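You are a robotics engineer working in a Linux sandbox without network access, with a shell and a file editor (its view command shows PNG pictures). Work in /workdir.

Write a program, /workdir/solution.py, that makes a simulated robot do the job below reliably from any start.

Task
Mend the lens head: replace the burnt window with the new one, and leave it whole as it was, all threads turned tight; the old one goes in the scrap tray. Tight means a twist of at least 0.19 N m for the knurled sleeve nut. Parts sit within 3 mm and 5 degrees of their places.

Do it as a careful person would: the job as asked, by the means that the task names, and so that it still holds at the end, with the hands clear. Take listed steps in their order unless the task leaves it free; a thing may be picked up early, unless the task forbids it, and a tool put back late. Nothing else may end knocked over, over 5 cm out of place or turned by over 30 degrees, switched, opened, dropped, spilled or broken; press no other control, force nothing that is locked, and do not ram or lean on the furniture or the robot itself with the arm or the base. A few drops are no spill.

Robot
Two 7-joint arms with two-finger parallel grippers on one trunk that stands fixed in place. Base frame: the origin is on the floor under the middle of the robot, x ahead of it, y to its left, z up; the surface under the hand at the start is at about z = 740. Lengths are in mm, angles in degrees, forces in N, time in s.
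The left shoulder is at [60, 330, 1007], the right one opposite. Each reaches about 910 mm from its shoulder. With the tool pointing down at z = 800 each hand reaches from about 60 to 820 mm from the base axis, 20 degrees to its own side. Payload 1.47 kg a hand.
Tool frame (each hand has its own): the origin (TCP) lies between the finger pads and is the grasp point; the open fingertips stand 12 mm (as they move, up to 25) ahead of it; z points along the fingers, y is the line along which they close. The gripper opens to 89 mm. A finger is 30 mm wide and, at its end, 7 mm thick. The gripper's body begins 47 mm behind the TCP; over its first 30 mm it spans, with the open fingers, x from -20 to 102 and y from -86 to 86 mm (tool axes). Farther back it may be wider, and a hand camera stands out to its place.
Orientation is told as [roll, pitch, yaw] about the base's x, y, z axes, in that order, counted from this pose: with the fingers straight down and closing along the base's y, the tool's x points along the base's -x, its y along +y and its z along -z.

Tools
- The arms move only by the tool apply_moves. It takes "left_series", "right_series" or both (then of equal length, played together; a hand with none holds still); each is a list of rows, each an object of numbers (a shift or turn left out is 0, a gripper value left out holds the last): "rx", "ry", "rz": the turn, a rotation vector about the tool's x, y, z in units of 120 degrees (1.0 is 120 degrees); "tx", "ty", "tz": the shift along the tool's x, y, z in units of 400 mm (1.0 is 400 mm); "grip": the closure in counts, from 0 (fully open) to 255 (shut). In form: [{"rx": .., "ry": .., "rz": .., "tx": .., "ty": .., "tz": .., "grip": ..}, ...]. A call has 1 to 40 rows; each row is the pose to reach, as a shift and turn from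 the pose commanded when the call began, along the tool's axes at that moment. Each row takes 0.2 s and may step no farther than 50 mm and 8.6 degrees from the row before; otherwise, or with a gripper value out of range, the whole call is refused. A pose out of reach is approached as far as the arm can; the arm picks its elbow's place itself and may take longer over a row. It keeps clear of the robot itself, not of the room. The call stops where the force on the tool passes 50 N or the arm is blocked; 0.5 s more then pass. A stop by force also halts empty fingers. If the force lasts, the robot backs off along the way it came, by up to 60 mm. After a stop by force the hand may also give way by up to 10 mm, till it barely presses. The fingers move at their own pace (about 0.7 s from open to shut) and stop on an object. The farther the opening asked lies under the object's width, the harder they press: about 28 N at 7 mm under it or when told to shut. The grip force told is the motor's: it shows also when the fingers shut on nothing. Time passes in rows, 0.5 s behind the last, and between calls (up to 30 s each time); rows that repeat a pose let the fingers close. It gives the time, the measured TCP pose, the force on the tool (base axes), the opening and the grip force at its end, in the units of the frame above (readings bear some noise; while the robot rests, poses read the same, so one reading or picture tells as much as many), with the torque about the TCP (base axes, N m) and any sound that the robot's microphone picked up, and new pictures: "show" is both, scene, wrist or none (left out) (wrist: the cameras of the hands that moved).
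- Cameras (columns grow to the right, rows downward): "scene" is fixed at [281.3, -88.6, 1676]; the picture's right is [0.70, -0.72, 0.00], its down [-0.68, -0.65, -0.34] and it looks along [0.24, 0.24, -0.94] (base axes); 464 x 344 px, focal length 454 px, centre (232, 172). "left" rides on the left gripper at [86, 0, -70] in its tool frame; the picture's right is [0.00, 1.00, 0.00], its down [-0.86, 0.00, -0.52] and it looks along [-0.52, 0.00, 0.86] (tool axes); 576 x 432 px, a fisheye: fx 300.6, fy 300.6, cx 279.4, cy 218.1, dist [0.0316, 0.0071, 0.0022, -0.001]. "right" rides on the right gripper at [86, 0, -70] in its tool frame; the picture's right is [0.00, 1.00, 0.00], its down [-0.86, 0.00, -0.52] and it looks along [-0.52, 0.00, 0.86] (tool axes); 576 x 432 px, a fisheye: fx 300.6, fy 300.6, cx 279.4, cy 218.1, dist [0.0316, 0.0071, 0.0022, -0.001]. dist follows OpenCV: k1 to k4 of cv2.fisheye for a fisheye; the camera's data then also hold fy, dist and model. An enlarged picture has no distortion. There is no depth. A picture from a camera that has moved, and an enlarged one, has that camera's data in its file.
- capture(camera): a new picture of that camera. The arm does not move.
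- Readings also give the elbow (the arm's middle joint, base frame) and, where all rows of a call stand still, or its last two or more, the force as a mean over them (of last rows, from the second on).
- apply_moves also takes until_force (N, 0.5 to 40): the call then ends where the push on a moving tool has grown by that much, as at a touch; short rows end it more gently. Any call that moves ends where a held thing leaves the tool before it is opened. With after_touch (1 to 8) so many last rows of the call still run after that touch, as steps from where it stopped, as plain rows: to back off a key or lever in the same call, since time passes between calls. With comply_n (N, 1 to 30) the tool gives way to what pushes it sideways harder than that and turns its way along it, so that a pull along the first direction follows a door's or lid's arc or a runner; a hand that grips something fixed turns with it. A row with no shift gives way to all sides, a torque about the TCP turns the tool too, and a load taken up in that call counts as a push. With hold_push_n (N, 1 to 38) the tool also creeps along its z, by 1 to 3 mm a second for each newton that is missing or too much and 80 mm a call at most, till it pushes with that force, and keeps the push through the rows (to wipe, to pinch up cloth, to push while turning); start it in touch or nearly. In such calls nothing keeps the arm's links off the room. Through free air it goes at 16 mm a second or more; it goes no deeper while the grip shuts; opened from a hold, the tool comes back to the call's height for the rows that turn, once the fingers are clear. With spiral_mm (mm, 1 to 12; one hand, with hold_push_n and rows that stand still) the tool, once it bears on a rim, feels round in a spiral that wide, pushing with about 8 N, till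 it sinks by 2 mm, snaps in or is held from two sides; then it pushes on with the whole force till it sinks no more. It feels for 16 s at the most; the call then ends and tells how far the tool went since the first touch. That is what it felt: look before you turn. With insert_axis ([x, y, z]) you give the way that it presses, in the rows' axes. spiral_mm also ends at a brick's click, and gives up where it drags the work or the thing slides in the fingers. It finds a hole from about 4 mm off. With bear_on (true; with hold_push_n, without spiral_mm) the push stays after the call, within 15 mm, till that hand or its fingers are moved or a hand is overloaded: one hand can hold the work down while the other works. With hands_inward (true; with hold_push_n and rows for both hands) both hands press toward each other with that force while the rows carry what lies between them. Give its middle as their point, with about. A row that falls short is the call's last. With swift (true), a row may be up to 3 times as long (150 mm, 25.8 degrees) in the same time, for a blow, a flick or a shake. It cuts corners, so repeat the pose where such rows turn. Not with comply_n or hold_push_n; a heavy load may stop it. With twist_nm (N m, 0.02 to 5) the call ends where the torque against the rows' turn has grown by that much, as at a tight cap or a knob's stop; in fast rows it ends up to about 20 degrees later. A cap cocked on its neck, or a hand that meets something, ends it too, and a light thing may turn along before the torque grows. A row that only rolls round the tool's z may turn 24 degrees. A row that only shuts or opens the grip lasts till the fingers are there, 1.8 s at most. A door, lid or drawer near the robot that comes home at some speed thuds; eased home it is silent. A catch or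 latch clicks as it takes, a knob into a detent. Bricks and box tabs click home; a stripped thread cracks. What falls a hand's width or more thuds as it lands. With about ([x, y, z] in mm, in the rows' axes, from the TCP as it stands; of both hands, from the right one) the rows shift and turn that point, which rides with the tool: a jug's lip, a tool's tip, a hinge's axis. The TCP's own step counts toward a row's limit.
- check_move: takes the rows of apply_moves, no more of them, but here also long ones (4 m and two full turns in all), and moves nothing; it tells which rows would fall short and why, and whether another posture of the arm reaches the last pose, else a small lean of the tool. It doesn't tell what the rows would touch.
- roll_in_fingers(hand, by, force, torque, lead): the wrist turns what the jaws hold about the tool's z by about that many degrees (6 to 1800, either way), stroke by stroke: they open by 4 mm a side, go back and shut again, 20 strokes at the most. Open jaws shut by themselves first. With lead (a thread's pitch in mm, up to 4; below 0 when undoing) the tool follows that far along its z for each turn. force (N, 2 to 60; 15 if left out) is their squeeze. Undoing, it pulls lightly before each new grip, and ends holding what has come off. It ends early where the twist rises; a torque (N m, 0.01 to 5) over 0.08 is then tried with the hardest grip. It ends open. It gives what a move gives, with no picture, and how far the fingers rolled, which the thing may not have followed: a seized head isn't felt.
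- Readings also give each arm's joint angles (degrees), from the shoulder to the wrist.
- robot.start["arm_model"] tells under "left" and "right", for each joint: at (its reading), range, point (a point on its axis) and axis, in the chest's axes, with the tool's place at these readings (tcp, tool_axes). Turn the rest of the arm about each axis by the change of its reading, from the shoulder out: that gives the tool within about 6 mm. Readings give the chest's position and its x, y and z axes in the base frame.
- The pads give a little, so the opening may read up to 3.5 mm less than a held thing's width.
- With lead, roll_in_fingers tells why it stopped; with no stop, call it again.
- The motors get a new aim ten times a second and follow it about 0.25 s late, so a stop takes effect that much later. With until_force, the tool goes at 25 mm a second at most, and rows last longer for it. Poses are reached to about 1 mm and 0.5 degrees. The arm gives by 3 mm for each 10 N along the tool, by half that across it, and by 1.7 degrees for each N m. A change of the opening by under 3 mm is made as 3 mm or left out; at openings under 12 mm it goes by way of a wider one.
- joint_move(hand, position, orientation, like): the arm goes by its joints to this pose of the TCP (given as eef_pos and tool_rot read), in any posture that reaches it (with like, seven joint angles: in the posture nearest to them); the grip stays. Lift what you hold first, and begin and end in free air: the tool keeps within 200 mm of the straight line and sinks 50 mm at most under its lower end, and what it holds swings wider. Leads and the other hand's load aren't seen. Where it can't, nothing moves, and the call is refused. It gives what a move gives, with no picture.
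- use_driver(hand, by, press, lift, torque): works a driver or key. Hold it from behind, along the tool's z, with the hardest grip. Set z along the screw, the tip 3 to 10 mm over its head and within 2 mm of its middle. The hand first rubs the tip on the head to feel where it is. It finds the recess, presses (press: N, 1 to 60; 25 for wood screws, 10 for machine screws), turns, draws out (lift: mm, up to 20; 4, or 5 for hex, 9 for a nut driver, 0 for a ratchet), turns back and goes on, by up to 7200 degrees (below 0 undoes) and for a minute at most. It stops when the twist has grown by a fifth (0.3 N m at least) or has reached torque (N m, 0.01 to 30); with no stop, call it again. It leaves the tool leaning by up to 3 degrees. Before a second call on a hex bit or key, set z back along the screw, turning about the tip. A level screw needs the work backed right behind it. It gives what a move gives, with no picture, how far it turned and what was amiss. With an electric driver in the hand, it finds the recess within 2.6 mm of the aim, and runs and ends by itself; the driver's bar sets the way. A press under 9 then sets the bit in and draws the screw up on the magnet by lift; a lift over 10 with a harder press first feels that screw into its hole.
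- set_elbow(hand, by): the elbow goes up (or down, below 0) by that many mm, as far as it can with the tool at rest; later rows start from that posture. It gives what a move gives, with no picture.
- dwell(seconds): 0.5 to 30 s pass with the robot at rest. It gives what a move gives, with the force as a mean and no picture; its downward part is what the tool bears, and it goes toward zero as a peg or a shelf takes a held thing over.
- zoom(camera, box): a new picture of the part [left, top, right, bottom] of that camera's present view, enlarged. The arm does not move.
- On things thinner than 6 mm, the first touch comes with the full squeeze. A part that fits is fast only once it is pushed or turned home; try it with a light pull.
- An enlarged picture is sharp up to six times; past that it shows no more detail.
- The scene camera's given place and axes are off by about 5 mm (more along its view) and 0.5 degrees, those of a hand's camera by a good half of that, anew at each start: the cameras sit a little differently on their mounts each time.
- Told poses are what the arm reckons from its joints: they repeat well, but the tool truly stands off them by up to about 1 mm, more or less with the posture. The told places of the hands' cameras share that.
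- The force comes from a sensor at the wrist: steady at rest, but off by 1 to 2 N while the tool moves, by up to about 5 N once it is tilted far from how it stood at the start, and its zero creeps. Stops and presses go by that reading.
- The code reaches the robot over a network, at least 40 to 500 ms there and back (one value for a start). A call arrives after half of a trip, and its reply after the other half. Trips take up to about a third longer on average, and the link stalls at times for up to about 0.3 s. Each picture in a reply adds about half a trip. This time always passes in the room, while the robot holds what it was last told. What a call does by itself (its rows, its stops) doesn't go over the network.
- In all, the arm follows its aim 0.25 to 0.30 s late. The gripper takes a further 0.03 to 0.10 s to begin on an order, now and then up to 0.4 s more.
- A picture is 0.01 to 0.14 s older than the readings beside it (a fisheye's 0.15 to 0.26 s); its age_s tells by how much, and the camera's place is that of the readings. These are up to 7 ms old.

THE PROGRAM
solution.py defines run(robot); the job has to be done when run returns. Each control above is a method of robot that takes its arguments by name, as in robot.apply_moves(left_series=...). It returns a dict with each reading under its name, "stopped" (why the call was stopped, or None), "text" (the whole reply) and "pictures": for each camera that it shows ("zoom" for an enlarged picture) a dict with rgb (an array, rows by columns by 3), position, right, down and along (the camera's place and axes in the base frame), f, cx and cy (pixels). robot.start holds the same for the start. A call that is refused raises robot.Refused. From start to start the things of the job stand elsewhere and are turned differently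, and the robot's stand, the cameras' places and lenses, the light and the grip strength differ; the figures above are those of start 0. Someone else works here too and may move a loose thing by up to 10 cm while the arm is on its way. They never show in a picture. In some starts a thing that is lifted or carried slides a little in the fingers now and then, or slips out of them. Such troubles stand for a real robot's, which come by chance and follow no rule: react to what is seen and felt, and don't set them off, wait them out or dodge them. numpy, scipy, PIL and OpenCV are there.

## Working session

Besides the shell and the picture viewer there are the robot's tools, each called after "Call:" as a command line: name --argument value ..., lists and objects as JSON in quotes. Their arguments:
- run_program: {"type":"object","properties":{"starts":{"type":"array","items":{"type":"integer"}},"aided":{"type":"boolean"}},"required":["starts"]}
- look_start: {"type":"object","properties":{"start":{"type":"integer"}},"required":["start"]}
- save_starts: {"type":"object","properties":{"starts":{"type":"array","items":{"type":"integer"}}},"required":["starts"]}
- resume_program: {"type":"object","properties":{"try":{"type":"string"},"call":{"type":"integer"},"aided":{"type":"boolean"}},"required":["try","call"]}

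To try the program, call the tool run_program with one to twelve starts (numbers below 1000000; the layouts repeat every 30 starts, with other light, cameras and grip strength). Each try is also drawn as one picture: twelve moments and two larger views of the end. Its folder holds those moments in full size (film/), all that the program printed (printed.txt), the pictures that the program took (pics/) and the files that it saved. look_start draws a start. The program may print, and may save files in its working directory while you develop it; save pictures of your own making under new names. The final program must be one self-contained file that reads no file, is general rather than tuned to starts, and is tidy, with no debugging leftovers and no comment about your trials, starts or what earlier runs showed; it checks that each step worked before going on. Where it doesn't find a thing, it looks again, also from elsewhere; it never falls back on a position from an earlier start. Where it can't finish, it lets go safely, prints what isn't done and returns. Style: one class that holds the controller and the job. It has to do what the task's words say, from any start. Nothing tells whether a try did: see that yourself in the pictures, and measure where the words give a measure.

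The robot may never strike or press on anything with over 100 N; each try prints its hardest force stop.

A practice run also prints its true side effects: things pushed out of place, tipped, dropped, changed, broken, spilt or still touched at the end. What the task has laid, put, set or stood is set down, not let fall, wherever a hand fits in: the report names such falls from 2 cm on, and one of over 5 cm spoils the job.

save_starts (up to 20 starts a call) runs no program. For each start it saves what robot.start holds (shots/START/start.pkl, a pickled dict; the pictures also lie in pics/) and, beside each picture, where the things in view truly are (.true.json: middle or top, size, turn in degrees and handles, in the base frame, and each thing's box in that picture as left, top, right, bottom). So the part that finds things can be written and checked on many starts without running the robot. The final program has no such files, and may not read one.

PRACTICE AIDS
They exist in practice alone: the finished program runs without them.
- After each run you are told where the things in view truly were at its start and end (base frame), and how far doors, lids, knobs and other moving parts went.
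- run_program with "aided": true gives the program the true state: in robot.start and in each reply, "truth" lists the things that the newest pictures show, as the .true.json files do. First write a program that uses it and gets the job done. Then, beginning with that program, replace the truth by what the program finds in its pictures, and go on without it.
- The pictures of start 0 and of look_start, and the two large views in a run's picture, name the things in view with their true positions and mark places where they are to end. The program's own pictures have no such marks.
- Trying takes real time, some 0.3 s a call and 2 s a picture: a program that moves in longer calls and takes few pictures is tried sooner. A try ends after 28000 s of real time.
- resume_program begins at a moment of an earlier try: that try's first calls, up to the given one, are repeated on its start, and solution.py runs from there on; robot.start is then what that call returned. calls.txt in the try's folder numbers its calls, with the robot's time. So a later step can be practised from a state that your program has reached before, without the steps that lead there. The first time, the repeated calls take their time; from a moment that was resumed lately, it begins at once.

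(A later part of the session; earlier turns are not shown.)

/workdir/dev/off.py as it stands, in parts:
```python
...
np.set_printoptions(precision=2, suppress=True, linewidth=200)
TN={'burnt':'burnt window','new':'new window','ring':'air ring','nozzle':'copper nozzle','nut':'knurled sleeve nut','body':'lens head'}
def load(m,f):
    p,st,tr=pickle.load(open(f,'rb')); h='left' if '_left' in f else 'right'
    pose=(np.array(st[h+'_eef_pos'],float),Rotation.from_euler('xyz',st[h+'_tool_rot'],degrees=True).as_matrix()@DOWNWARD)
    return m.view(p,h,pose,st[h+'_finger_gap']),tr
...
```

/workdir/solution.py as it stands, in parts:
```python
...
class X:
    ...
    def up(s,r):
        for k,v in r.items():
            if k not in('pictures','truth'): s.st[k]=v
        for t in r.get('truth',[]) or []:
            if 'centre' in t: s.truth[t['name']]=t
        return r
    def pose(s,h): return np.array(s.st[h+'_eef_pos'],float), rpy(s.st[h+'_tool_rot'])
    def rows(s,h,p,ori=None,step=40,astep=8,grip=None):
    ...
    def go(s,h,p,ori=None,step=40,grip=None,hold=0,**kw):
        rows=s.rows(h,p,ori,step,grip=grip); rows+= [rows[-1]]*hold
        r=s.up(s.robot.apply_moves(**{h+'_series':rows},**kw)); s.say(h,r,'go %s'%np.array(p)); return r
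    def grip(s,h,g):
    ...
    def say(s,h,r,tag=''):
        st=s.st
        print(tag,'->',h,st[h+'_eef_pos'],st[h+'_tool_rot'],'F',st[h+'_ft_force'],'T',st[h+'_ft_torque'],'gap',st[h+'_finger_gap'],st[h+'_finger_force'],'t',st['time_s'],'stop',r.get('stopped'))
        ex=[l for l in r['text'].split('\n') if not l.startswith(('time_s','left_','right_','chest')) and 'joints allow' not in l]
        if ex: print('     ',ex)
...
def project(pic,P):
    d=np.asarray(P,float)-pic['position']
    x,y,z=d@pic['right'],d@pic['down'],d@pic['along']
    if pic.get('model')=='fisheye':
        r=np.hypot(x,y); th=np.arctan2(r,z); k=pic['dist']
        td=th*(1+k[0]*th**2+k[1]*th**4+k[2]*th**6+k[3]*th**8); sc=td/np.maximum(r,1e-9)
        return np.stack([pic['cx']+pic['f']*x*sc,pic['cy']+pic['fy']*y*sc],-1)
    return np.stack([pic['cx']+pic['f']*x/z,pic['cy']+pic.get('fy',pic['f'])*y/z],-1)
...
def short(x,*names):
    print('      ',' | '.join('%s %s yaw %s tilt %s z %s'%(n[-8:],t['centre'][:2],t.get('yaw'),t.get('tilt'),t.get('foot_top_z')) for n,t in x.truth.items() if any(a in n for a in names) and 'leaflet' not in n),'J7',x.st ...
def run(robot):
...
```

```bash
cd /workdir; cat > dev/mender.py <<'E'
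"""Replaces the burnt window of a lens head with the new one and screws the head together again.

Every part is round, so it is found by fitting its outline to the edges in a hand camera's picture.
Lengths are in mm and angles in degrees; poses are in the base frame unless said otherwise.
"""
from types import SimpleNamespace as Record

import cv2
import numpy as np
from scipy.spatial.transform import Rotation

UP = np.array([0.0, 0.0, 1.0])
DOWNWARD = np.diag([-1.0, 1.0, -1.0])
SIDE = {'left': 1, 'right': -1}

# Half cross-sections of the parts, as (radius, height over the part's foot).
WINDOW = [(0, 7), (15.7, 7), (15.7, 0), (20.5, 0), (20.4, 12.8), (15, 13), (15, 17.6), (13.6, 19), (11.9, 19),
          (11.9, 16), (0, 16)]
OUTLINE = {
    'body': [(0, 15.2), (29.9, 15.2), (29.9, 55.5), (28, 57.5), (0, 57.5)],
    'neck': [(0, 0), (20.5, 0), (20.5, 15.5), (15, 15.5), (15, 20.1), (13.6, 21.5), (11.7, 21.5), (0, 21.5)],
    'burnt': WINDOW,
    'new': WINDOW,
    'ring': [(11.9, 7), (15.7, 7), (15.7, 0), (20.5, 0), (20.5, 12), (15, 12), (15, 16.6), (13.6, 18), (11.9, 18)],
    'nozzle': [(3.8, 7), (15.7, 7), (15.7, 0), (20.5, 0), (20.5, 9.4), (19.5, 10.5), (15, 10.5), (7, 36), (3.8, 36)],
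    'nut': [(16, 46), (21.7, 46), (21.7, 0), (26.9, 0), (26.9, 49.4), (25.4, 51), (16, 51)],
}
# From a part's foot up to the foot of the next one on the head; the tight nut reaches down over the others.
RISE = {'body': 57.5, 'neck': 15.5, 'burnt': 13, 'new': 13, 'ring': 12, 'nozzle': -35, 'nut': 51}
# From a part's foot up to the middle of the wall that the fingers take.
WAIST = {'burnt': 6.5, 'new': 6.5, 'ring': 6, 'nozzle': 5, 'nut': 28}
NAME = {'burnt': 'burnt window', 'new': 'new window', 'ring': 'air ring', 'nozzle': 'copper nozzle', 'nut': 'sleeve nut'}
PAIR = ('ring', 'nozzle')
TABLE_HEIGHT, BOARD_THICKNESS = 740, 12
PLATE = (130, 100, 15)
TRAY, TRAY_FLOOR = (110, 100, 28), 4
THREAD_PITCH, THREAD_LENGTH, STROKE, TIGHT = 1.5, 6.0, 300, 0.30

# Colours, as the lowest and highest (hue, saturation, value).
TINT = {
    'teal': ((160, 0.14, 0.15), (200, 0.5, 1)),
    'wood': ((26, 0.25, 0.35), (44, 0.56, 1)),
    'yellow': ((39, 0.6, 0.25), (62, 1, 1)),
    'blue': ((203, 0.15, 0.08), (242, 1, 1)),
    'purple': ((235, 0.2, 0), (300, 1, 1)),
    'red': ((-20, 0.33, 0.06), (13, 1, 1)),
    'copper': ((13, 0.5, 0.08), (33, 1, 1)),
    'black': ((-60, 0, 0), (300, 0.45, 0.3)),
    'dull': ((-60, 0, 0.1), (300, 0.42, 1)),
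    'grey': ((-60, 0, 0.25), (300, 0.17, 1)),
    'soot': ((15, 0, 0.1), (150, 0.45, 0.55)),
    'brown': ((15, 0.12, 0.12), (55, 0.6, 0.8)),
    'clear': ((160, 0.06, 0.2), (228, 0.5, 1)),
}
# The colours of each part's wall and glass, and the colour that gives it away from afar.
WALL = {'body': 'blue', 'neck': 'dull', 'burnt': 'dull', 'new': 'dull', 'ring': 'red', 'nozzle': 'copper', 'nut': 'black'}
GLASS = {'neck': 'purple', 'burnt': 'brown', 'new': 'clear'}
TELLTALE = {**WALL, 'burnt': 'soot', 'new': 'grey'}
GOOD_MATCH = 0.58


def unit(vector):
    return vector / (np.linalg.norm(vector, axis=-1, keepdims=True) + 1e-12)


def turn(axis, degrees):
    return Rotation.from_rotvec(np.asarray(axis, float) * degrees, degrees=True).as_matrix()


def wrap(degrees):
    return (degrees + 180) % 360 - 180


def heading(vector):
    return np.degrees(np.arctan2(vector[1], vector[0]))


def angle_between(a, b):
    return np.degrees(np.arccos(np.clip(a @ b, -1, 1)))


def apart(a, b):
    """Distance as seen from above."""
    return np.linalg.norm((a - b)[..., :2], axis=-1)


def frame_of(axis):
    side = unit(np.cross(axis, (1, 0, 0) if abs(axis[0]) < 0.8 else (0, 1, 0)))
    return np.column_stack([side, np.cross(axis, side), axis])


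def lattice(reaches, steps):
    ticks = [np.arange(-(reach // step), reach // step + 1) * step for reach, step in zip(reaches, steps)]
    return np.stack(np.meshgrid(*ticks, indexing='ij'), -1).reshape(-1, len(ticks))


def attitude(yaw, pitch=0.0):
    """A tool that points down, turned by yaw, then tipped about its closing line; a pitch over 0 raises the camera."""
    return turn(UP, yaw) @ DOWNWARD @ turn((0, 1, 0), pitch)


def yaw_of(rotation):
    return heading(rotation[:, 1]) - 90


def fingertip(gap):
    """How far the fingertips stand ahead of the TCP."""
    return float(np.interp(gap, (30, 40, 47, 54, 68, 89), (24.7, 24.4, 23.1, 22.1, 19.6, 12.2)))


def counts(gap):
    return int(np.clip((88.8 - gap) / 0.348, 0, 255))


def tinted(rgb, tint):
    hsv = cv2.cvtColor(rgb.reshape(1, -1, 3).astype(np.float32) / 255, cv2.COLOR_RGB2HSV).reshape(rgb.shape)
    hsv[..., 0] = (hsv[..., 0] + 60) % 360 - 60
    return np.all((hsv >= TINT[tint][0]) & (hsv <= TINT[tint][1]), axis=-1)


def sample(image, pixels):
    flat = pixels.reshape(-1, 2).astype(np.float32)
    places = np.resize(flat, (len(flat) // 1024 + 1, 1024, 2))
    values = cv2.remap(image, places, None, cv2.INTER_LINEAR).reshape(-1, image.shape[2])
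    return values[:len(flat)].reshape(*pixels.shape[:-1], image.shape[2])


class Mender:
    """The controller and the job. A step whose check fails raises RuntimeError; the job then takes stock and goes on."""

    def __init__(self, robot):
        self.robot = robot
        self.readings = dict(robot.start)
        arms = robot.start['arm_model']
        self.shoulder = {hand: np.array(arms[hand]['point'][0]) for hand in SIDE}
        self.roll_sense = {hand: np.sign(np.dot(arms[hand]['axis'][6], arms[hand]['tool_axes'][2])) for hand in SIDE}
        self.models, self.lens = {}, {}
        self.mount = {hand: np.zeros(3) for hand in SIDE}
        self.calibrated = set()
        self.hand = None
        self.board_height = TABLE_HEIGHT + BOARD_THICKNESS
        self.head = self.plate = self.tray = None
        self.board, self.board_margin = np.zeros((0, 3)), np.zeros(0)
        self.window = 'burnt'
        self.stack = self.chain('nut')
        self.top = self.askew = self.load = None
        self.loose = {}
        self.scrapped = self.tight = False

    # ------------------------------------------------------------------ shapes

    @staticmethod
    def body(parts, foot, axis=UP):
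        """Parts that sit on one another, with the place of the lowest one's foot and their axis."""
        return Record(parts=tuple(parts), foot=np.array(foot, float), axis=unit(np.array(axis, float)), match=0.0)

    def model(self, parts):
        """The creases, the flanks and the filled cross-section of parts that sit on one another."""
        if parts not in self.models:
            solid = np.zeros((640, 128), np.uint8)
            corners, flanks, base = set(), [], 0.0
            for index, part in enumerate(parts):
                outline = np.array(OUTLINE[part], float) + (0, base)
                cv2.fillPoly(solid, [np.round(outline * 4 + (0, 16)).astype(np.int32)], 1)
                corners |= {(r, z) for r, z in outline if r > 0}
                for a, b in zip(outline, np.roll(outline, -1, 0)):
                    count = int(np.linalg.norm(b - a) / 1.5) if a[0] + b[0] else 0
                    normal = unit(np.array([b[1] - a[1], a[0] - b[0]]))
                    flanks += [(*(a + (b - a) * (k + 0.5) / count), *normal, index) for k in range(count)]
                base += RISE[part]
            creases = [(r, z, angle) for r, z in sorted(corners)
                       for angle in np.linspace(0, 2 * np.pi, int(r * 3) + 16, endpoint=False)]
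            radius, height = np.max(list(corners), axis=0)
            self.models[parts] = Record(solid=cv2.erode(solid, np.ones((3, 3))) > 0, creases=np.array(creases),
                                        flanks=np.array(flanks), radius=radius, height=height,
                                        extent=np.hypot(radius, height / 2))
        return self.models[parts]

    def centre(self, body):
        return body.foot + body.axis * self.model(body.parts).height / 2

    def centred(self, parts, centre, axis):
        return self.body(parts, centre - axis * self.model(parts).height / 2, axis)

    def hull(self, body):
        """Points on a body's creases; its outermost points are among them."""
        r, z, angle = self.model(body.parts).creases.T
        return np.column_stack([r * np.cos(angle), r * np.sin(angle), z]) @ frame_of(body.axis).T + body.foot

    def skin(self, body):
        """Points spread over a body's surface, with their normals, radii and the index of their part."""
        frame = frame_of(body.axis)
        r, z, outward, upward, index = np.repeat(self.model(body.parts).flanks, 20, axis=0).T
        cos, sin = np.cos(np.arange(len(r)) * 0.32), np.sin(np.arange(len(r)) * 0.32)
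        points = np.column_stack([r * cos, r * sin, z]) @ frame.T + body.foot
        return points, np.column_stack([outward * cos, outward * sin, upward]) @ frame.T, r, index

    def chain(self, top):
        """The parts of the head from its body up to this one."""
        order = ('body', 'neck', top if top in ('burnt', 'new') else self.window, 'ring', 'nozzle', 'nut')
        return order[:order.index(top) + 1]

    def seated(self, parts):
        """These parts in their place on the head."""
        return self.body(parts, self.head + UP * sum(RISE[part] for part in self.chain(parts[0])[:-1]))

    @staticmethod
    def finger_boxes(gap, tip):
        inner = gap / 2
        boxes = [((-15, inner, tip - 30), (15, inner + 8, tip)), ((-18, inner, -47), (18, inner + 30, tip - 30))]
        return boxes + [((low[0], -high[1], low[2]), (high[0], -low[1], high[2])) for low, high in boxes]

    @staticmethod
    def rectangle(centre, size, yaw, step=4.0):
        """Points along the sides of a level rectangle, and the directions of those sides."""
        points, tangents = [], []
        for length, width, way in (size[0], size[1], yaw), (size[1], size[0], yaw + 90):
            along, across = turn(UP, way).T[:2]
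            for offset in (-width / 2, width / 2):
                ticks = lattice((length / 2,), (step,))
                points.append(centre + offset * across + ticks * along)
                tangents.append(np.ones_like(ticks) * along)
        return np.vstack(points), np.vstack(tangents)

    # ------------------------------------------------------------------ pictures

    def view(self, picture, hand):
        """A picture made ready for matching: its camera, its log brightness and the direction of its edges."""
        position, rotation = self.pose(hand)
        shade = cv2.GaussianBlur(np.log(picture['rgb'].astype(np.float32) + 25), (0, 0), 1.0)
        gx, gy = cv2.Sobel(shade, cv2.CV_32F, 1, 0) / 8, cv2.Sobel(shade, cv2.CV_32F, 0, 1) / 8
        tensor = np.dstack([(gx * gx - gy * gy).sum(2), (2 * gx * gy).sum(2), (gx * gx + gy * gy).sum(2)])
        tensor = cv2.GaussianBlur(tensor, (0, 0), 0.8)
        noise = 4 * float(np.median(tensor[..., 2])) + 1e-4
        return Record(picture=picture, colour=cv2.blur(picture['rgb'], (3, 3)), shade=shade, noise=noise ** 0.5,
                      grain={0: tensor[..., :2] / (tensor[..., 2:] + noise)},
                      eye=picture['position'] + rotation @ self.mount[hand],
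                      axes=np.array([picture[key] for key in ('right', 'down', 'along')]),
                      position=position, rotation=rotation, gap=self.gap(hand))

    def look(self, hand, centre=None, radius=None):
        """The hand camera's whole view, or an enlarged one of the ball round a point."""
        if centre is None or hand not in self.lens:
            self.lens[hand] = self.view(self.call('capture', camera=hand)['pictures'][hand], hand)
        lens = self.lens[hand]
        if centre is None:
            return lens
        position, rotation = self.pose(hand)
        target = lens.position + lens.rotation @ rotation.T @ (centre - position)
        size = np.array(lens.shade.shape[1::-1])
        half = np.clip(lens.picture['f'] * np.arcsin(min(radius / np.linalg.norm(target - lens.eye), 1)), 40, 150)
        middle = np.clip(self.project(lens, target), half + 1, size - half - 1)
        box = [int(edge) for edge in (*(middle - half), *(middle + half))]
        return self.view(self.call('zoom', camera=hand, box=box)['pictures']['zoom'], hand)

    @staticmethod
    def project(view, points):
        picture, local = view.picture, (points - view.eye) @ view.axes.T
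        if picture.get('model') == 'fisheye':
            radial = np.linalg.norm(local[..., :2], axis=-1) + 1e-9
            angle = np.minimum(np.arctan2(radial, local[..., 2]), 1.5)
            scale = angle * np.polyval([*picture['dist'][::-1], 1], angle ** 2) / radial
        else:
            scale = 1 / np.maximum(local[..., 2], 1.0)
        focal = (picture['f'], picture.get('fy', picture['f']))
        return local[..., :2] * scale[..., None] * focal + (picture['cx'], picture['cy'])

    def magnification(self, view, point):
        """Pixels for each mm at this point."""
        across = frame_of(unit(point - view.eye)).T[:2]
        return np.linalg.norm(self.project(view, point + across) - self.project(view, point), axis=1).mean()

    @staticmethod
    def along_sight(view, point, height):
        """Where the line of sight through a point passes this height."""
        return view.eye + (point - view.eye) * (height - view.eye[2]) / (point[..., 2:] - view.eye[2])

    def in_sight(self, view, points, bodies):
        """Which points lie in the picture, hidden neither by the gripper nor by these bodies."""
        pixels = self.project(view, points)
        seen = np.all((pixels > 3) & (pixels < np.array(view.shade.shape[1::-1]) - 4), axis=1)
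        eye, rays = (view.eye - view.position) @ view.rotation, (points - view.eye) @ view.rotation + 1e-9
        for low, high in np.array(self.finger_boxes(view.gap, fingertip(view.gap)) + [((-20, -86, -77), (40, 86, -47))]):
            cuts = np.sort([(low - 0.7 - eye) / rays, (high + 0.7 - eye) / rays], axis=0)
            seen &= (cuts[0].max(1) > np.minimum(cuts[1].min(1), 1)) | (cuts[1].min(1) < 0)
        for body in bodies:
            model, frame = self.model(body.parts), frame_of(body.axis)
            start = (points - body.foot) @ frame
            way = unit((view.eye - body.foot) @ frame - start)
            nearest = ((UP * model.height / 2 - start) * way).sum(1)
            passing = np.linalg.norm(start + way * nearest[:, None] - UP * model.height / 2, axis=1)
            near = seen & (passing < model.extent)
            lengths = np.maximum(nearest[near] - model.extent, 0.6)[:, None] + np.arange(0, 2 * model.extent, 1.3)
            x, y, z = (start[near, k, None] + way[near, k, None] * lengths for k in range(3))
            column = np.minimum(np.sqrt(x * x + y * y) * 4 + 0.5, 127).astype(int)
            seen[near] = ~model.solid[np.clip(z * 4 + 16.5, 0, 639).astype(int), column].any(1)
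        return seen

    def contour(self, view, body, cover=(), thin=1):
        """Points and directions of those creases and silhouettes of a body that a view shows."""
        model, frame = self.model(body.parts), frame_of(body.axis)
        r, z, angle = model.creases[::thin].T
        points = [np.column_stack([r * np.cos(angle), r * np.sin(angle), z])]
        tangents = [np.column_stack([-np.sin(angle), np.cos(angle), 0 * z])]
        eye = (view.eye - body.foot) @ frame
        r, z, outward, upward, _ = model.flanks[model.flanks[:, 2] > 0.1][::thin].T
        cosine = (r - upward * (eye[2] - z) / outward) / (np.hypot(*eye[:2]) + 1e-9)
        for side in (-1, 1):
            angle = np.arctan2(eye[1], eye[0]) + side * np.arccos(np.clip(cosine, -1, 1))
            cos, sin, grazed = np.cos(angle), np.sin(angle), abs(cosine) < 1
            points.append(np.column_stack([r * cos, r * sin, z])[grazed])
            tangents.append(np.column_stack([-upward * cos, -upward * sin, outward])[grazed])
        points, tangents = np.vstack(points) @ frame.T + body.foot, np.vstack(tangents) @ frame.T
        seen = self.in_sight(view, points, [body, *cover])
        return points[seen], tangents[seen]

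    def agreement(self, view, points, tangents, shifts=np.zeros((1, 3)), blur=0.0):
        """How well the picture's edges run along a contour at each of these shifts, from -1 to 1."""
        if len(points) < 20:
            return np.zeros(len(shifts))
        sigma = round(2 * blur * self.magnification(view, points.mean(0))) / 2
        if sigma not in view.grain:
            view.grain[sigma] = cv2.GaussianBlur(view.grain[0], (0, 0), sigma)
        x, y = unit(self.project(view, points + 0.3 * tangents) - self.project(view, points)).T
        grain = sample(view.grain[sigma], self.project(view, points + shifts[:, None]))
        return (grain[..., 0] * (y * y - x * x) - grain[..., 1] * 2 * x * y).mean(1)

    def nearest_edges(self, view, pixels, normals, span):
        """For each pixel, the way along its normal to the likeliest edge within span, and how clear that edge is."""
        steps = np.arange(-np.ceil(span) - 1, np.ceil(span) + 1.1, 0.5)
        strip = sample(view.shade, pixels[:, None] + steps[:, None] * normals[:, None])
        slope, steps = np.linalg.norm(strip[:, 2:] - strip[:, :-2], axis=2), steps[2:-2]
        before, here, after = slope[:, :-2], slope[:, 1:-1], slope[:, 2:]
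        merit = (here >= before) * (here > after) * here / (here + 3 * view.noise) * np.exp(-(steps / span) ** 2)
        best = np.arange(len(pixels)), merit.argmax(1)
        bend = np.maximum(2 * here[best] - before[best] - after[best], 1e-9)
        offsets = steps[best[1]] + np.clip(0.25 * (after[best] - before[best]) / bend, -0.3, 0.3)
        return offsets, (merit[best] > 0) * here[best] ** 2 / (here[best] ** 2 + 4 * view.noise ** 2)

    def fit(self, view, guess, cover, lean):
        """Pulls a body onto the edges of a view; its axis may give by about lean degrees."""
        body, scale = self.body(guess.parts, guess.foot, guess.axis), self.magnification(view, self.centre(guess))
        stiffness = 1 / np.radians(max(lean, 1e-3))
        prior = np.diag([0.05, 0.05, 0.05, stiffness, stiffness])
        for reach in (2.0, 1.6, 1.2, 0.9, 0.7, 0.5, 0.5):
            points, tangents = self.contour(view, body, cover)
            if len(points) < 40:
                return body
            pixels, centre, across = self.project(view, points), self.centre(body), frame_of(body.axis)[:, :2]
            normals = unit(self.project(view, points + 0.3 * tangents) - pixels)[:, ::-1] * (1, -1)
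            offsets, trust = self.nearest_edges(view, pixels, normals, np.clip(reach * scale, 2, 30))
            pull = np.column_stack([((self.project(view, points + 0.1 * way) - pixels) * normals).sum(1) for way in np.eye(3)])
            design = np.hstack([pull, np.cross(points - centre, pull) @ across]) / (0.1 * scale)
            back, change = np.r_[0, 0, 0, np.cross(body.axis, guess.axis) @ across * stiffness], np.zeros(5)
            for _ in range(4):
                weights = 2.5 * np.sqrt(trust) / (1 + ((offsets / scale - design @ change) / (0.3 * reach)) ** 2)
                change = np.linalg.lstsq(np.vstack([design * weights[:, None], prior]),
                                         np.r_[offsets / scale * weights, back], rcond=None)[0]
            body = self.centred(body.parts, centre + change[:3], Rotation.from_rotvec(across @ change[3:]).apply(body.axis))
        body.match = float(self.agreement(view, *self.contour(view, body, cover))[0])
        return body

    def best_fit(self, view, guesses, reach, depth, lean=0.0, cover=()):
        """The best fit near any of the guesses: within reach across the view, depth along it and lean degrees."""
        step, seeds = max(1.0, reach / 10), []
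        for guess in guesses:
            centre = self.centre(guess)
            sight = frame_of(unit(centre - view.eye))
            offsets = lattice((reach, reach, depth), (step, step, 3 * step))
            for tilt in lattice((lean, lean), (9, 9)):
                axis = turn(frame_of(guess.axis)[:, :2] @ tilt, 1) @ guess.axis
                contour = self.contour(view, self.centred(guess.parts, centre, axis), cover, thin=3)
                scores = self.agreement(view, *contour, offsets @ sight.T, 0.35 * step)
                for _ in range(3):
                    best = offsets[scores.argmax()]
                    seeds.append((scores.max(), self.centred(guess.parts, centre + sight @ best, axis)))
                    scores[np.linalg.norm((offsets - best) / (1, 1, 3), axis=1) < 1.5 * step] = -1
        seeds.sort(key=lambda seed: -seed[0])
        found = max((self.fit(view, seed, cover, lean) for _, seed in seeds[:4 + len(seeds) // 10]), key=lambda b: b.match)
        return max(found, self.fit(view, found, cover, lean), key=lambda b: b.match)

    def right_colours(self, view, body, cover):
        points, normals, radii, index = self.skin(body)
        seen = (unit(view.eye - points) * normals).sum(1) > 0.35
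        seen[seen] = self.in_sight(view, points[seen], [body, *cover])
        colours = sample(view.colour, self.project(view, points))
        for k, part in enumerate(body.parts):
            own = seen & (index == k)
            for tint, zone in (WALL[part], own), (GLASS.get(part), own & (radii > 4.5) & (radii < 10.5)):
                if tint and zone.sum() >= 12 and tinted(colours[zone], tint).mean() < 0.35:
                    return False
        return True

    def recognise(self, view, guesses, reach, depth, lean=0.0, cover=()):
        """The best fit if both its edges and its colours bear it out, else None."""
        body = self.best_fit(view, guesses, reach, depth, lean, cover)
        return body if body.match > GOOD_MATCH and self.right_colours(view, body, cover) else None

    def watch(self, hand, body, reach=10, lean=0.0, cover=()):
        """A body as an enlarged picture shows it now, or None if it isn't about where it was."""
        view = self.look(hand, self.centre(body), self.model(body.parts).extent + reach)
        return self.recognise(view, [body], reach, 10, lean, cover)

    def identify(self, view, part, place, support):
        """A part about this line of sight, whether it stands, lies on its side or is upside down."""
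        lying = turn((0, 1, 0), 117.5 if part == 'nozzle' else 90) @ UP
        guesses = []
        for axis in [UP, -UP] + [turn(UP, yaw) @ lying for yaw in range(0, 360, 15)]:
            under = self.hull(self.centred((part,), np.zeros(3), axis))[:, 2].min()
            guesses.append(self.centred((part,), self.along_sight(view, place, support - under), axis))
        cover = [body for body in self.known_bodies() if part not in body.parts]
        rough = self.best_fit(view, guesses, 18, 16, 8, cover)
        return self.recognise(view, [rough], 5, 6, 18, cover)

    def floor_plan(self, view, height):
        """The picture laid flat on a level plane: the cells, their colours and which of them the picture shows."""
        cells = (lattice((450, 600), (3, 3)) + (480, 0)).reshape(301, 401, 2)
        cells = np.dstack([cells, np.full(cells.shape[:2], height)])
        shown = self.in_sight(view, cells.reshape(-1, 3), []).reshape(cells.shape[:2])
        return cells, sample(view.colour, self.project(view, cells)), shown

    def likely_places(self, view, part):
        """Places on the board's plane, best first, behind which a small thing of this part's colour shows."""
        cells, colours, shown = self.floor_plan(view, self.board_height)
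        ground = tinted(colours, 'teal') | tinted(colours, 'wood') | tinted(colours, 'yellow')
        if self.head is not None:
            ground |= apart(cells, self.head) < 85
        shown[shown] = self.in_sight(view, cells[shown], self.known_bodies())
        shown = cv2.erode(shown.astype(np.uint8), np.ones((3, 3))) > 0

        def spread(values, mm):
            return cv2.GaussianBlur(values.astype(np.float32), (0, 0), mm / 3)

        grain = sample(view.grain[0], self.project(view, cells)) * shown[..., None]
        roundness = spread(np.linalg.norm(grain, axis=2), 12) - np.linalg.norm(spread(grain, 12), axis=2)
        merit = spread(tinted(colours, TELLTALE[part]) & shown, 10) * roundness * (spread(ground, 40) > 0.3)
        places = []
        while len(places) < 5 and merit.max() > 0.006:
            places.append(cells.reshape(-1, 3)[merit.argmax()])
            merit[apart(cells, places[-1]) < 35] = 0
        return places

    @staticmethod
    def largest_patch(mask):
        mask = cv2.morphologyEx(mask.astype(np.uint8), cv2.MORPH_OPEN, np.ones((3, 3)))
        count, labels, stats, _ = cv2.connectedComponentsWithStats(mask)
        return labels == 1 + stats[1:, cv2.CC_STAT_AREA].argmax() if count > 1 else mask > 0

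    def map_board(self, view):
        """Notes the board's cells with their distance from its edge, and how the head's plate is turned."""
        cells, colours, shown = self.floor_plan(view, self.board_height)
        patch = self.largest_patch(tinted(colours, 'teal') & shown).astype(np.uint8)
        if patch.sum() > len(self.board):
            cv2.fillConvexPoly(patch, cv2.convexHull(cv2.findNonZero(patch)), 1)
            margin = 3 * cv2.distanceTransform(patch, cv2.DIST_L2, 5)[::2, ::2]
            self.board, self.board_margin = cells[::2, ::2][margin > 0], margin[margin > 0]
        shifts = np.pad(lattice((6, 6), (1, 1)), ((0, 0), (0, 1)))
        self.plate = max(range(0, 180, 2), key=lambda yaw: self.agreement(
            view, *self.rectangle(self.head + UP * PLATE[2], PLATE, yaw), shifts, 1.0).max())

    def map_tray(self, view):
        """Notes the middle of the tray's floor and the way of its long side, if the view shows the tray."""
        cells, colours, _ = self.floor_plan(view, self.board_height + TRAY[2])
        patch = self.largest_patch(tinted(colours, 'yellow'))
        if patch.sum() < 400:
            return False
        middle, size, yaw = cv2.minAreaRect(cells[patch][:, :2].astype(np.float32))
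        if min(size) < TRAY[1] - 15 or max(size) > TRAY[0] + 45:
            return False
        rim = np.r_[middle, self.board_height + TRAY[2]]
        shifts = np.pad(lattice((21, 21), (1.5, 1.5)), ((0, 0), (0, 1)))
        fits = []
        for way in yaw + lattice((6,), (3,))[:, 0] + [[0], [90]]:
            for way in way:
                points, tangents = self.rectangle(rim, TRAY, way)
                scores = self.agreement(view, points, tangents, shifts, 1.0)
                fits.append((scores.max(), way, shifts[scores.argmax()]))
        _, way, shift = max(fits, key=lambda fit: fit[0])
        self.tray = Record(floor=rim + shift - UP * (TRAY[2] - TRAY_FLOOR), yaw=way)
        return True

    def in_tray(self, body):
        if self.tray is None:
            return False
        offset = (self.centre(body) - self.tray.floor) @ turn(UP, self.tray.yaw)
        return bool(np.all(abs(offset[:2]) < np.array(TRAY[:2]) / 2 - 12)) and self.hull(body)[:, 2].min() < self.tray.floor[2] + 8

    # ------------------------------------------------------------------ motion

    def call(self, control, **arguments):
        reply = getattr(self.robot, control)(**arguments)
        self.readings.update(reply)
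        return reply

    def pose(self, hand):
        rotation = Rotation.from_euler('xyz', self.readings[hand + '_tool_rot'], degrees=True).as_matrix() @ DOWNWARD
        return np.array(self.readings[hand + '_eef_pos'], float), rotation

    def gap(self, hand):
        return self.readings[hand + '_finger_gap']

    def wound(self, hand):
        """The last joint's angle, counted in the sense of a turn about the tool's z."""
        return self.roll_sense[hand] * self.readings[hand + '_joint angles'][6]

    def play(self, hand, rows, **stop):
        """Runs rows; tells whether the stop that was asked for ended them. Any other stop is a trouble."""
        stopped = self.call('apply_moves', **{hand + '_series': rows}, **stop)['stopped']
        if stopped and not (stop and ('as much as was asked' in stopped or 'torque grew' in stopped)):
            raise RuntimeError(f'the {hand} hand was stopped: {stopped}')
        return bool(stopped)

    def rows(self, hand, poses):
        position, rotation = self.pose(hand)
        rows, spin = [], np.zeros(3)
        for place, turned in poses:
            vector = Rotation.from_matrix(rotation.T @ turned).as_rotvec(degrees=True)
            spin = min(vector, vector - 360 * unit(vector), key=lambda choice: np.linalg.norm(choice - spin))
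            values = (*(place - position) @ rotation / 400, *spin / 120)
            rows.append({key: float(value) for key, value in zip(('tx', 'ty', 'tz', 'rx', 'ry', 'rz'), values)})
        return rows

    def move(self, hand, position, rotation=None, pace=None, **stop):
        """Goes straight to a pose at pace mm a row, more gently with a load."""
        start, held = self.pose(hand)
        swing = Rotation.from_matrix(held.T @ (held if rotation is None else rotation)).as_rotvec(degrees=True)
        pace = pace or (22 if self.load else 42)
        count = int(np.clip(np.ceil(max(np.linalg.norm(position - start) / pace, np.linalg.norm(swing) / 8)), 1, 39))
        rows = self.rows(hand, [(start + (position - start) * k / count, held @ turn(swing, k / count))
                                for k in range(1, count + 1)])
        return self.play(hand, rows + rows[-1:], **stop)

    def settle(self, hand, position, rotation):
        """Corrects the pose in small moves till it is met closely."""
        for _ in range(3):
            if np.linalg.norm(position - self.pose(hand)[0]) < 0.35:
                return
            self.move(hand, position, rotation, pace=10)
        if np.linalg.norm(position - self.pose(hand)[0]) > 2:
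            raise RuntimeError(f'the {hand} hand does not reach its pose')

    def roll(self, hand, degrees, advance=0.0, pace=23.5, **stop):
        """Turns the tool about its z, advancing along it."""
        count = int(np.clip(np.ceil(abs(degrees) / pace), 1, 40))
        rows = [{'rz': float(degrees * k / count / 120), 'tz': float(advance * k / count / 400)} for k in range(1, count + 1)]
        return self.play(hand, rows, **stop)

    def open_to(self, hand, gap):
        if abs(self.gap(hand) - gap) > 2:
            self.play(hand, [{'grip': counts(gap)}])

    def shut_on(self, hand, width):
        self.play(hand, [{'grip': 255}])
        if not width - 4.5 < self.gap(hand) < width + 3:
            raise RuntimeError(f'the fingers shut to {self.gap(hand)} mm, not on a part of {width:.0f} mm')

    def home(self, hand):
        return attitude(25 * SIDE[hand])

    def roll_for(self, hand, position, rotation):
        """The turn about the tool's z that leads to a pose within the last joint's range, and that joint's angle there."""
        here, held = self.pose(hand)
        swung = self.wound(hand) + wrap(heading(position - self.shoulder[hand]) - heading(here - self.shoulder[hand]))
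        shortest = wrap(yaw_of(held) - yaw_of(rotation))
        if abs(shortest) < 20:
            return shortest, swung + shortest
        return wrap(swung + shortest) - swung, wrap(swung + shortest)

    def known_bodies(self):
        bodies = list(self.loose.values())
        return bodies if self.head is None else [self.body(self.stack, self.head), *bodies]

    def obstacles(self, but=()):
        """Points on everything known that stands on the table, but for these parts."""
        clouds = [self.board]
        for body in self.known_bodies():
            points, _, _, index = self.skin(body)
            clouds.append(points[np.isin(index, [k for k, part in enumerate(body.parts) if part not in but])][::3])
        if self.plate is not None:
            cells = np.pad(lattice((PLATE[0] / 2, PLATE[1] / 2), (5, 5)), ((0, 0), (0, 1)))
            clouds.append(self.head + UP * PLATE[2] + cells @ turn(UP, self.plate).T)
        if self.tray is not None:
            for inset in (0, 10):
                size = np.subtract(TRAY[:2], inset)
                clouds.append(self.rectangle(self.tray.floor + UP * (TRAY[2] - TRAY_FLOOR), size, self.tray.yaw)[0])
        return np.vstack(clouds)

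    def clearance(self, obstacles, position, rotation, gap, tip):
        """The least distance of the gripper and the wrist from the obstacles that rise above the fingertips."""
        lowest = position[2] + tip * rotation[2, 2] - 15 * abs(rotation[2, 0])
        local = (obstacles[obstacles[:, 2] > lowest - 0.5] - position) @ rotation
        boxes = self.finger_boxes(gap, tip) + [((-20, -86, -77), (102, 86, -47)), ((-45, -86, -150), (115, 86, -77)),
                                               ((-55, -55, -330), (55, 55, -150))]
        return min(np.linalg.norm(np.maximum(np.maximum(low - local, local - high), 0), axis=1).min(initial=99)
                   for low, high in np.array(boxes))

    def route(self, hand, position, rotation):
        """The legs to a pose, each as (position, rotation, roll): up, round, across above everything, and down."""
        here, held = self.pose(hand)
        if apart(position, here) < 12 and Rotation.from_matrix(held.T @ rotation).magnitude() < 0.25:
            return [(position, rotation, 0)]
        hanging = 30.0
        if self.load:
            hanging = max(hanging, *(-(self.hull(self.load) @ turned[2]).min() for turned in (held, rotation)))
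        tallest = self.board_height + 170 if self.head is None else self.obstacles()[:, 2].max()
        height = tallest + hanging + 14
        above = np.r_[here[:2], max(here[2], height)]
        legs = [(above, held, 0)] if here[2] < height - 3 else []
        roll = self.roll_for(hand, position, rotation)[0]
        if abs(roll) > 45:
            if held[2, 2] > -0.99:
                held = attitude(yaw_of(held))
                legs.append((above, held, 0))
            legs.append((above, held @ turn(UP, roll), roll))
        if position[2] < height - 3:
            legs.append((np.r_[position[:2], height], rotation, 0))
        return legs + [(position, rotation, 0)]

    def reaches(self, hand, position, rotation):
        poses = []
        for place, turned, roll in self.route(hand, position, rotation):
            poses += [(place, turned @ turn(UP, -roll * k / 4)) for k in ((3, 2, 1, 0) if roll else (0,))]
        return 'fall short' not in self.robot.check_move(**{hand + '_series': self.rows(hand, poses)})['text']

    def travel(self, hand, position, rotation):
        self.use(hand)
        for place, turned, roll in self.route(hand, position, rotation):
            if roll:
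                self.roll(hand, roll)
            else:
                self.move(hand, place, turned)
        if np.linalg.norm(position - self.pose(hand)[0]) > 8:
            raise RuntimeError(f'the {hand} hand does not reach its pose')

    def retire(self, hand):
        """Takes a hand up and out to its own side."""
        rest = np.array([330, 380 * SIDE[hand], self.board_height + 310])
        self.hand = hand
        self.travel(hand, rest, attitude(50 * SIDE[hand]))
        self.hand = None

    def use(self, hand):
        """Leaves the room over the board to one hand."""
        if self.hand not in (None, hand):
            self.retire(self.hand)
        self.hand = hand

    def hands_for(self, point):
        """The hands that reach a point, the one at work first, else the right one first."""
        stretch = {hand: apart(point, self.shoulder[hand]) for hand in SIDE}
        hands = sorted(SIDE, key=lambda hand: (stretch[hand] > 660, hand != 'right'))
        return [hand for hand in hands if stretch[hand] < 730]

    # ------------------------------------------------------------------ finding things

    def find_head(self):
        """Looks over the table till the head is seen."""
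        self.head = self.plate = None
        places = (440, -40), (440, -230), (420, 130), (580, -60), (320, -40)
        for x, y in places:
            self.travel('right', np.array([x, y, self.board_height + 290]), attitude(-15))
            wide = self.look('right')
            for place in self.likely_places(wide, 'body'):
                guesses = [self.body(self.stack, self.along_sight(wide, place, self.board_height + rise) - UP * rise)
                           for rise in (25, 45, 65)]
                view = self.look('right', self.centre(guesses[1]), 100)
                rough = self.best_fit(view, guesses, 18, 40)
                base = self.recognise(view, [self.body(('body',), rough.foot)], 4, 6, cover=[self.body(self.chain('nut'), rough.foot)])
                if base:
                    self.head = base.foot
                    return
        raise RuntimeError('the lens head is not to be seen')

    def calibrate(self, hand):
        """Finds how the hand's camera really sits, from views of the head all round the tool's z."""
        self.travel(hand, self.head + UP * 185, self.home(hand))
        sightings, design = [], []
        for k in range(3):
            if k:
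                self.roll(hand, -120 * SIDE[hand])
            seen = self.watch(hand, self.body(self.stack, self.head), 18, lean=0.3)
            if not seen:
                raise RuntimeError('the lens head is not where it was')
            sightings.append(seen.foot)
            design.append(np.hstack([np.eye(2), -self.pose(hand)[1][:2, :2]]))
        sightings, design = np.array(sightings), np.vstack(design)
        solution = np.linalg.lstsq(design, sightings[:, :2].ravel(), rcond=None)[0]
        if abs(design @ solution - sightings[:, :2].ravel()).max() > 1.2:
            raise RuntimeError('the lens head did not stand still')
        self.mount[hand][:2] += solution[2:]
        self.head = np.r_[solution[:2], sightings[:, 2].mean()]
        if not self.calibrated:
            self.board_height = self.feel_height(hand)
        self.mount[hand][2] += self.head[2] - self.board_height
        self.head[2] = self.board_height
        self.calibrated.add(hand)

    def feel_height(self, hand):
        """The height of the head's foot, from a light touch on the top of the nut."""
        nut_top = self.hull(self.seated(('nut',)))[:, 2].max()
        self.settle(hand, np.r_[self.head[:2], nut_top + 65], self.pose(hand)[1])
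        self.open_to(hand, 38)
        tip = fingertip(self.gap(hand))
        self.move(hand, np.r_[self.head[:2], nut_top + tip + 14], pace=8, until_force=4)
        touched = self.move(hand, np.r_[self.head[:2], nut_top + tip - 14], pace=2, until_force=3)
        felt = self.pose(hand)[0][2] - tip
        self.move(hand, np.r_[self.head[:2], nut_top + 65])
        if not touched or abs(felt - nut_top) > 12:
            raise RuntimeError('the top of the nut was not felt')
        return self.head[2] + felt - nut_top

    def inspect(self, hand):
        """Looks at the head from above: where it stands, and which part is uppermost and how that sits."""
        for again in (False, True):
            if again:
                self.find_head()
                hand = 'right'
            self.travel(hand, self.head + UP * 195, self.home(hand))
            view = self.look(hand, self.head + UP * 90, 72)
            base = self.recognise(view, [self.body(('body',), self.head)], 14, 8, cover=[self.body(self.chain('nut'), self.head)])
            if base:
                break
        else:
            raise RuntimeError('the lens head is not to be made out')
        self.head = self.along_sight(view, base.foot, self.board_height)
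        self.loose.pop(self.askew, None)
        self.askew = None
        tops = ['nut', 'nozzle', 'ring', 'burnt', 'new', 'neck']
        for part in tops:
            inside = [self.body(self.chain('nozzle'), self.head)] if part == 'nut' else []
            self.top = self.recognise(view, [self.seated((part,))], 10, 12, 9, inside)
            if self.top:
                break
        else:
            self.stack = self.chain('neck')
            for part in tops[:-1]:
                seat = self.seated((part,)).foot + UP * (45 if part == 'nut' else 0)
                self.top = self.identify(view, part, seat + UP * 12, seat[2] + 4)
                if self.top:
                    break
            else:
                self.stack = self.chain('nut')
                raise RuntimeError('what sits on the head is not to be made out')
        offset = self.top.foot - self.seated((part,)).foot
        play = THREAD_LENGTH if part == 'nut' else 0
        sits = np.hypot(*offset[:2]) < 2.8 and -2.2 < offset[2] < play + 2.2 and angle_between(self.top.axis, UP) < 4
        self.stack = self.chain(part)
        if part in ('burnt', 'new'):
            self.window = part
        self.loose = {parts: body for parts, body in self.loose.items() if not set(parts) & set(self.stack)}
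        if not sits and part != 'neck':
            self.stack, self.askew = self.stack[:-1], (part,)
            self.loose[self.askew] = self.top

    def survey(self, wanted):
        """Looks over the board, from more and more places, till the tray and the wanted parts are found."""
        earlier = {parts[-1]: body for parts, body in self.loose.items() if parts[-1] in wanted}
        self.loose = {parts: body for parts, body in self.loose.items() if not set(parts) & set(wanted)}
        stands = [(-10, 0, 0), (50, -170, -25), (50, 170, 0), (-110, -60, 0), (0, 0, 180), (-60, -300, -40), (-60, 300, 40)]
        for number, (x, y, yaw) in enumerate(stands):
            position = self.head + (x, y, 270)
            hand = 'left' if y > 100 else 'right'
            if number and not self.reaches(hand, position, attitude(yaw)):
                continue
            self.travel(hand, position, attitude(yaw))
            wide = self.look(hand)
            if number == 0:
                self.map_board(wide)
            if number == 0 or self.tray is None:
                self.map_tray(wide)
            for part in sorted(wanted, key=lambda part: part not in earlier):
                if not self.place_of(part):
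                    self.spot(hand, wide, part, earlier.get(part) if number == 0 else None)
            if self.tray and all(self.place_of(part) for part in wanted):
                return

    def spot(self, hand, wide, part, earlier):
        """Searches one view for a part, first where it was last known to be."""
        body = earlier and self.watch(hand, earlier, lean=5, cover=self.known_bodies())
        for place in [] if body else self.likely_places(wide, part):
            view = self.look(hand, self.along_sight(wide, place, self.board_height + 20), 62)
            body = self.identify(view, part, place, self.board_height)
            if body and -22 < self.hull(body)[:, 2].min() - self.board_height < 32 and not any(
                    np.linalg.norm(self.centre(body) - self.centre(other)) < 8 for other in self.loose.values()):
                if part == 'nozzle' and body.axis[2] > 0.98:
                    body = self.recognise(view, [self.body(PAIR, body.foot - UP * RISE['ring'])], 2, 3, 3) or body
                break
            body = None
        if body:
            self.loose[body.parts] = body

    def place_of(self, part):
        """The loose body that a part belongs to, if it is known."""
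        return next((body for parts, body in self.loose.items() if part in parts), None)

    def take_stock(self):
        """Finds out anew where everything is."""
        if self.head is None or not self.calibrated:
            self.find_head()
            self.calibrate('right')
        self.inspect('right')
        absent = [part for part in ('nut', 'nozzle', 'ring', 'new', 'burnt') if part not in self.stack + (self.askew or ())]
        self.survey([part for part in absent if not (part == 'burnt' and self.scrapped)])

    # ------------------------------------------------------------------ handling

    def held(self, hand, rotation=None):
        """The load in the base frame, or as it would hang about the TCP in another rotation."""
        position, rotation = self.pose(hand) if rotation is None else (np.zeros(3), rotation)
        return self.body(self.load.parts, position + rotation @ self.load.foot, rotation @ self.load.axis)

    def note_load(self, hand, body):
        position, rotation = self.pose(hand)
        self.load = self.body(body.parts, (body.foot - position) @ rotation, body.axis @ rotation)

    def check_load(self, hand):
        """Sees how the load sits in the fingers now."""
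        body = self.watch(hand, self.held(hand), 6, lean=5) or self.watch(hand, self.held(hand), 14, lean=27)
        if not body:
            raise RuntimeError(f'the {NAME[self.load.parts[0]]} is not in the fingers as it was')
        self.note_load(hand, body)

    def grip_place(self, body, grasp):
        """Where the TCP goes to take a body, so that the fingers stay off the ground at the pick and at the set-down."""
        middle = self.centre(body) if grasp.endwise else body.foot + body.axis * WAIST[body.parts[0]]
        around, tip = (self.hull(body) - middle) @ grasp.rotation, fingertip(grasp.width)
        spots = np.insert(lattice((15, 15), (0.5, 0.5)) + (0, tip - 15), 1, 0, axis=1)
        merit = np.minimum(np.minimum(15 - abs(spots[:, 0]), tip - spots[:, 2]), 12)
        merit += 0.01 * (spots[:, 2] - abs(spots[:, 0]))
        for down in -grasp.rotation[2], -attitude(0, grasp.final_pitch)[2]:
            merit[15 * abs(down[0]) + tip * down[2] - spots @ down > (around @ down).max() - 2.8] -= 100
        return middle - grasp.rotation @ spots[merit.argmax()]

    def plan_grasp(self, hand, body):
        """The clearest way within reach to take a body; one that isn't upright is taken slantwise, to be tipped up."""
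        model, tilt = self.model(body.parts), angle_between(body.axis, UP)
        if min(tilt, 180 - tilt) < 8:
            yaws = [(yaw_of(self.home(hand)) + step, False) for step in range(0, 360, 10)]
        else:
            yaws = [(heading(body.axis) + step, step % 180 > 0) for step in (0, 180, 90, 270)[:4 if abs(tilt - 90) < 8 else 2]]
        obstacles, grasps = self.obstacles(body.parts), []
        for yaw, endwise in yaws:
            for pitch, final_pitch, cost in (0, 0, 60 if tilt > 60 else 0), (-25, 65, 0), (65, -25, 15):
                rotation = attitude(yaw, pitch)
                rise = (attitude(yaw, final_pitch) @ rotation.T @ body.axis - body.axis)[2]
                if pitch and (tilt < 60 or endwise or rise < 0.6):
                    continue
                grasp = Record(rotation=rotation, final_pitch=final_pitch, endwise=endwise,
                               width=model.height if endwise else 2 * model.radius)
                position = self.grip_place(body, grasp)
                strain = max(abs(self.roll_for(hand, position, rotation)[1]) - 150, 0)
                cost += 0.05 * abs(wrap(yaw - yaw_of(self.home(hand)))) + 0.5 * strain
                for slack in (16, 8):
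                    room = self.clearance(obstacles, position, rotation, grasp.width + slack, fingertip(grasp.width))
                    if room > 1.5:
                        grasps.append(Record(**vars(grasp), opening=grasp.width + slack,
                                             cost=cost + 60 / min(room, 15) + 16 - slack))
        for grasp in sorted(grasps, key=lambda grasp: grasp.cost)[:40]:
            if self.reaches(hand, self.grip_place(body, grasp), grasp.rotation):
                return grasp
        return None

    def line_up(self, hand, body):
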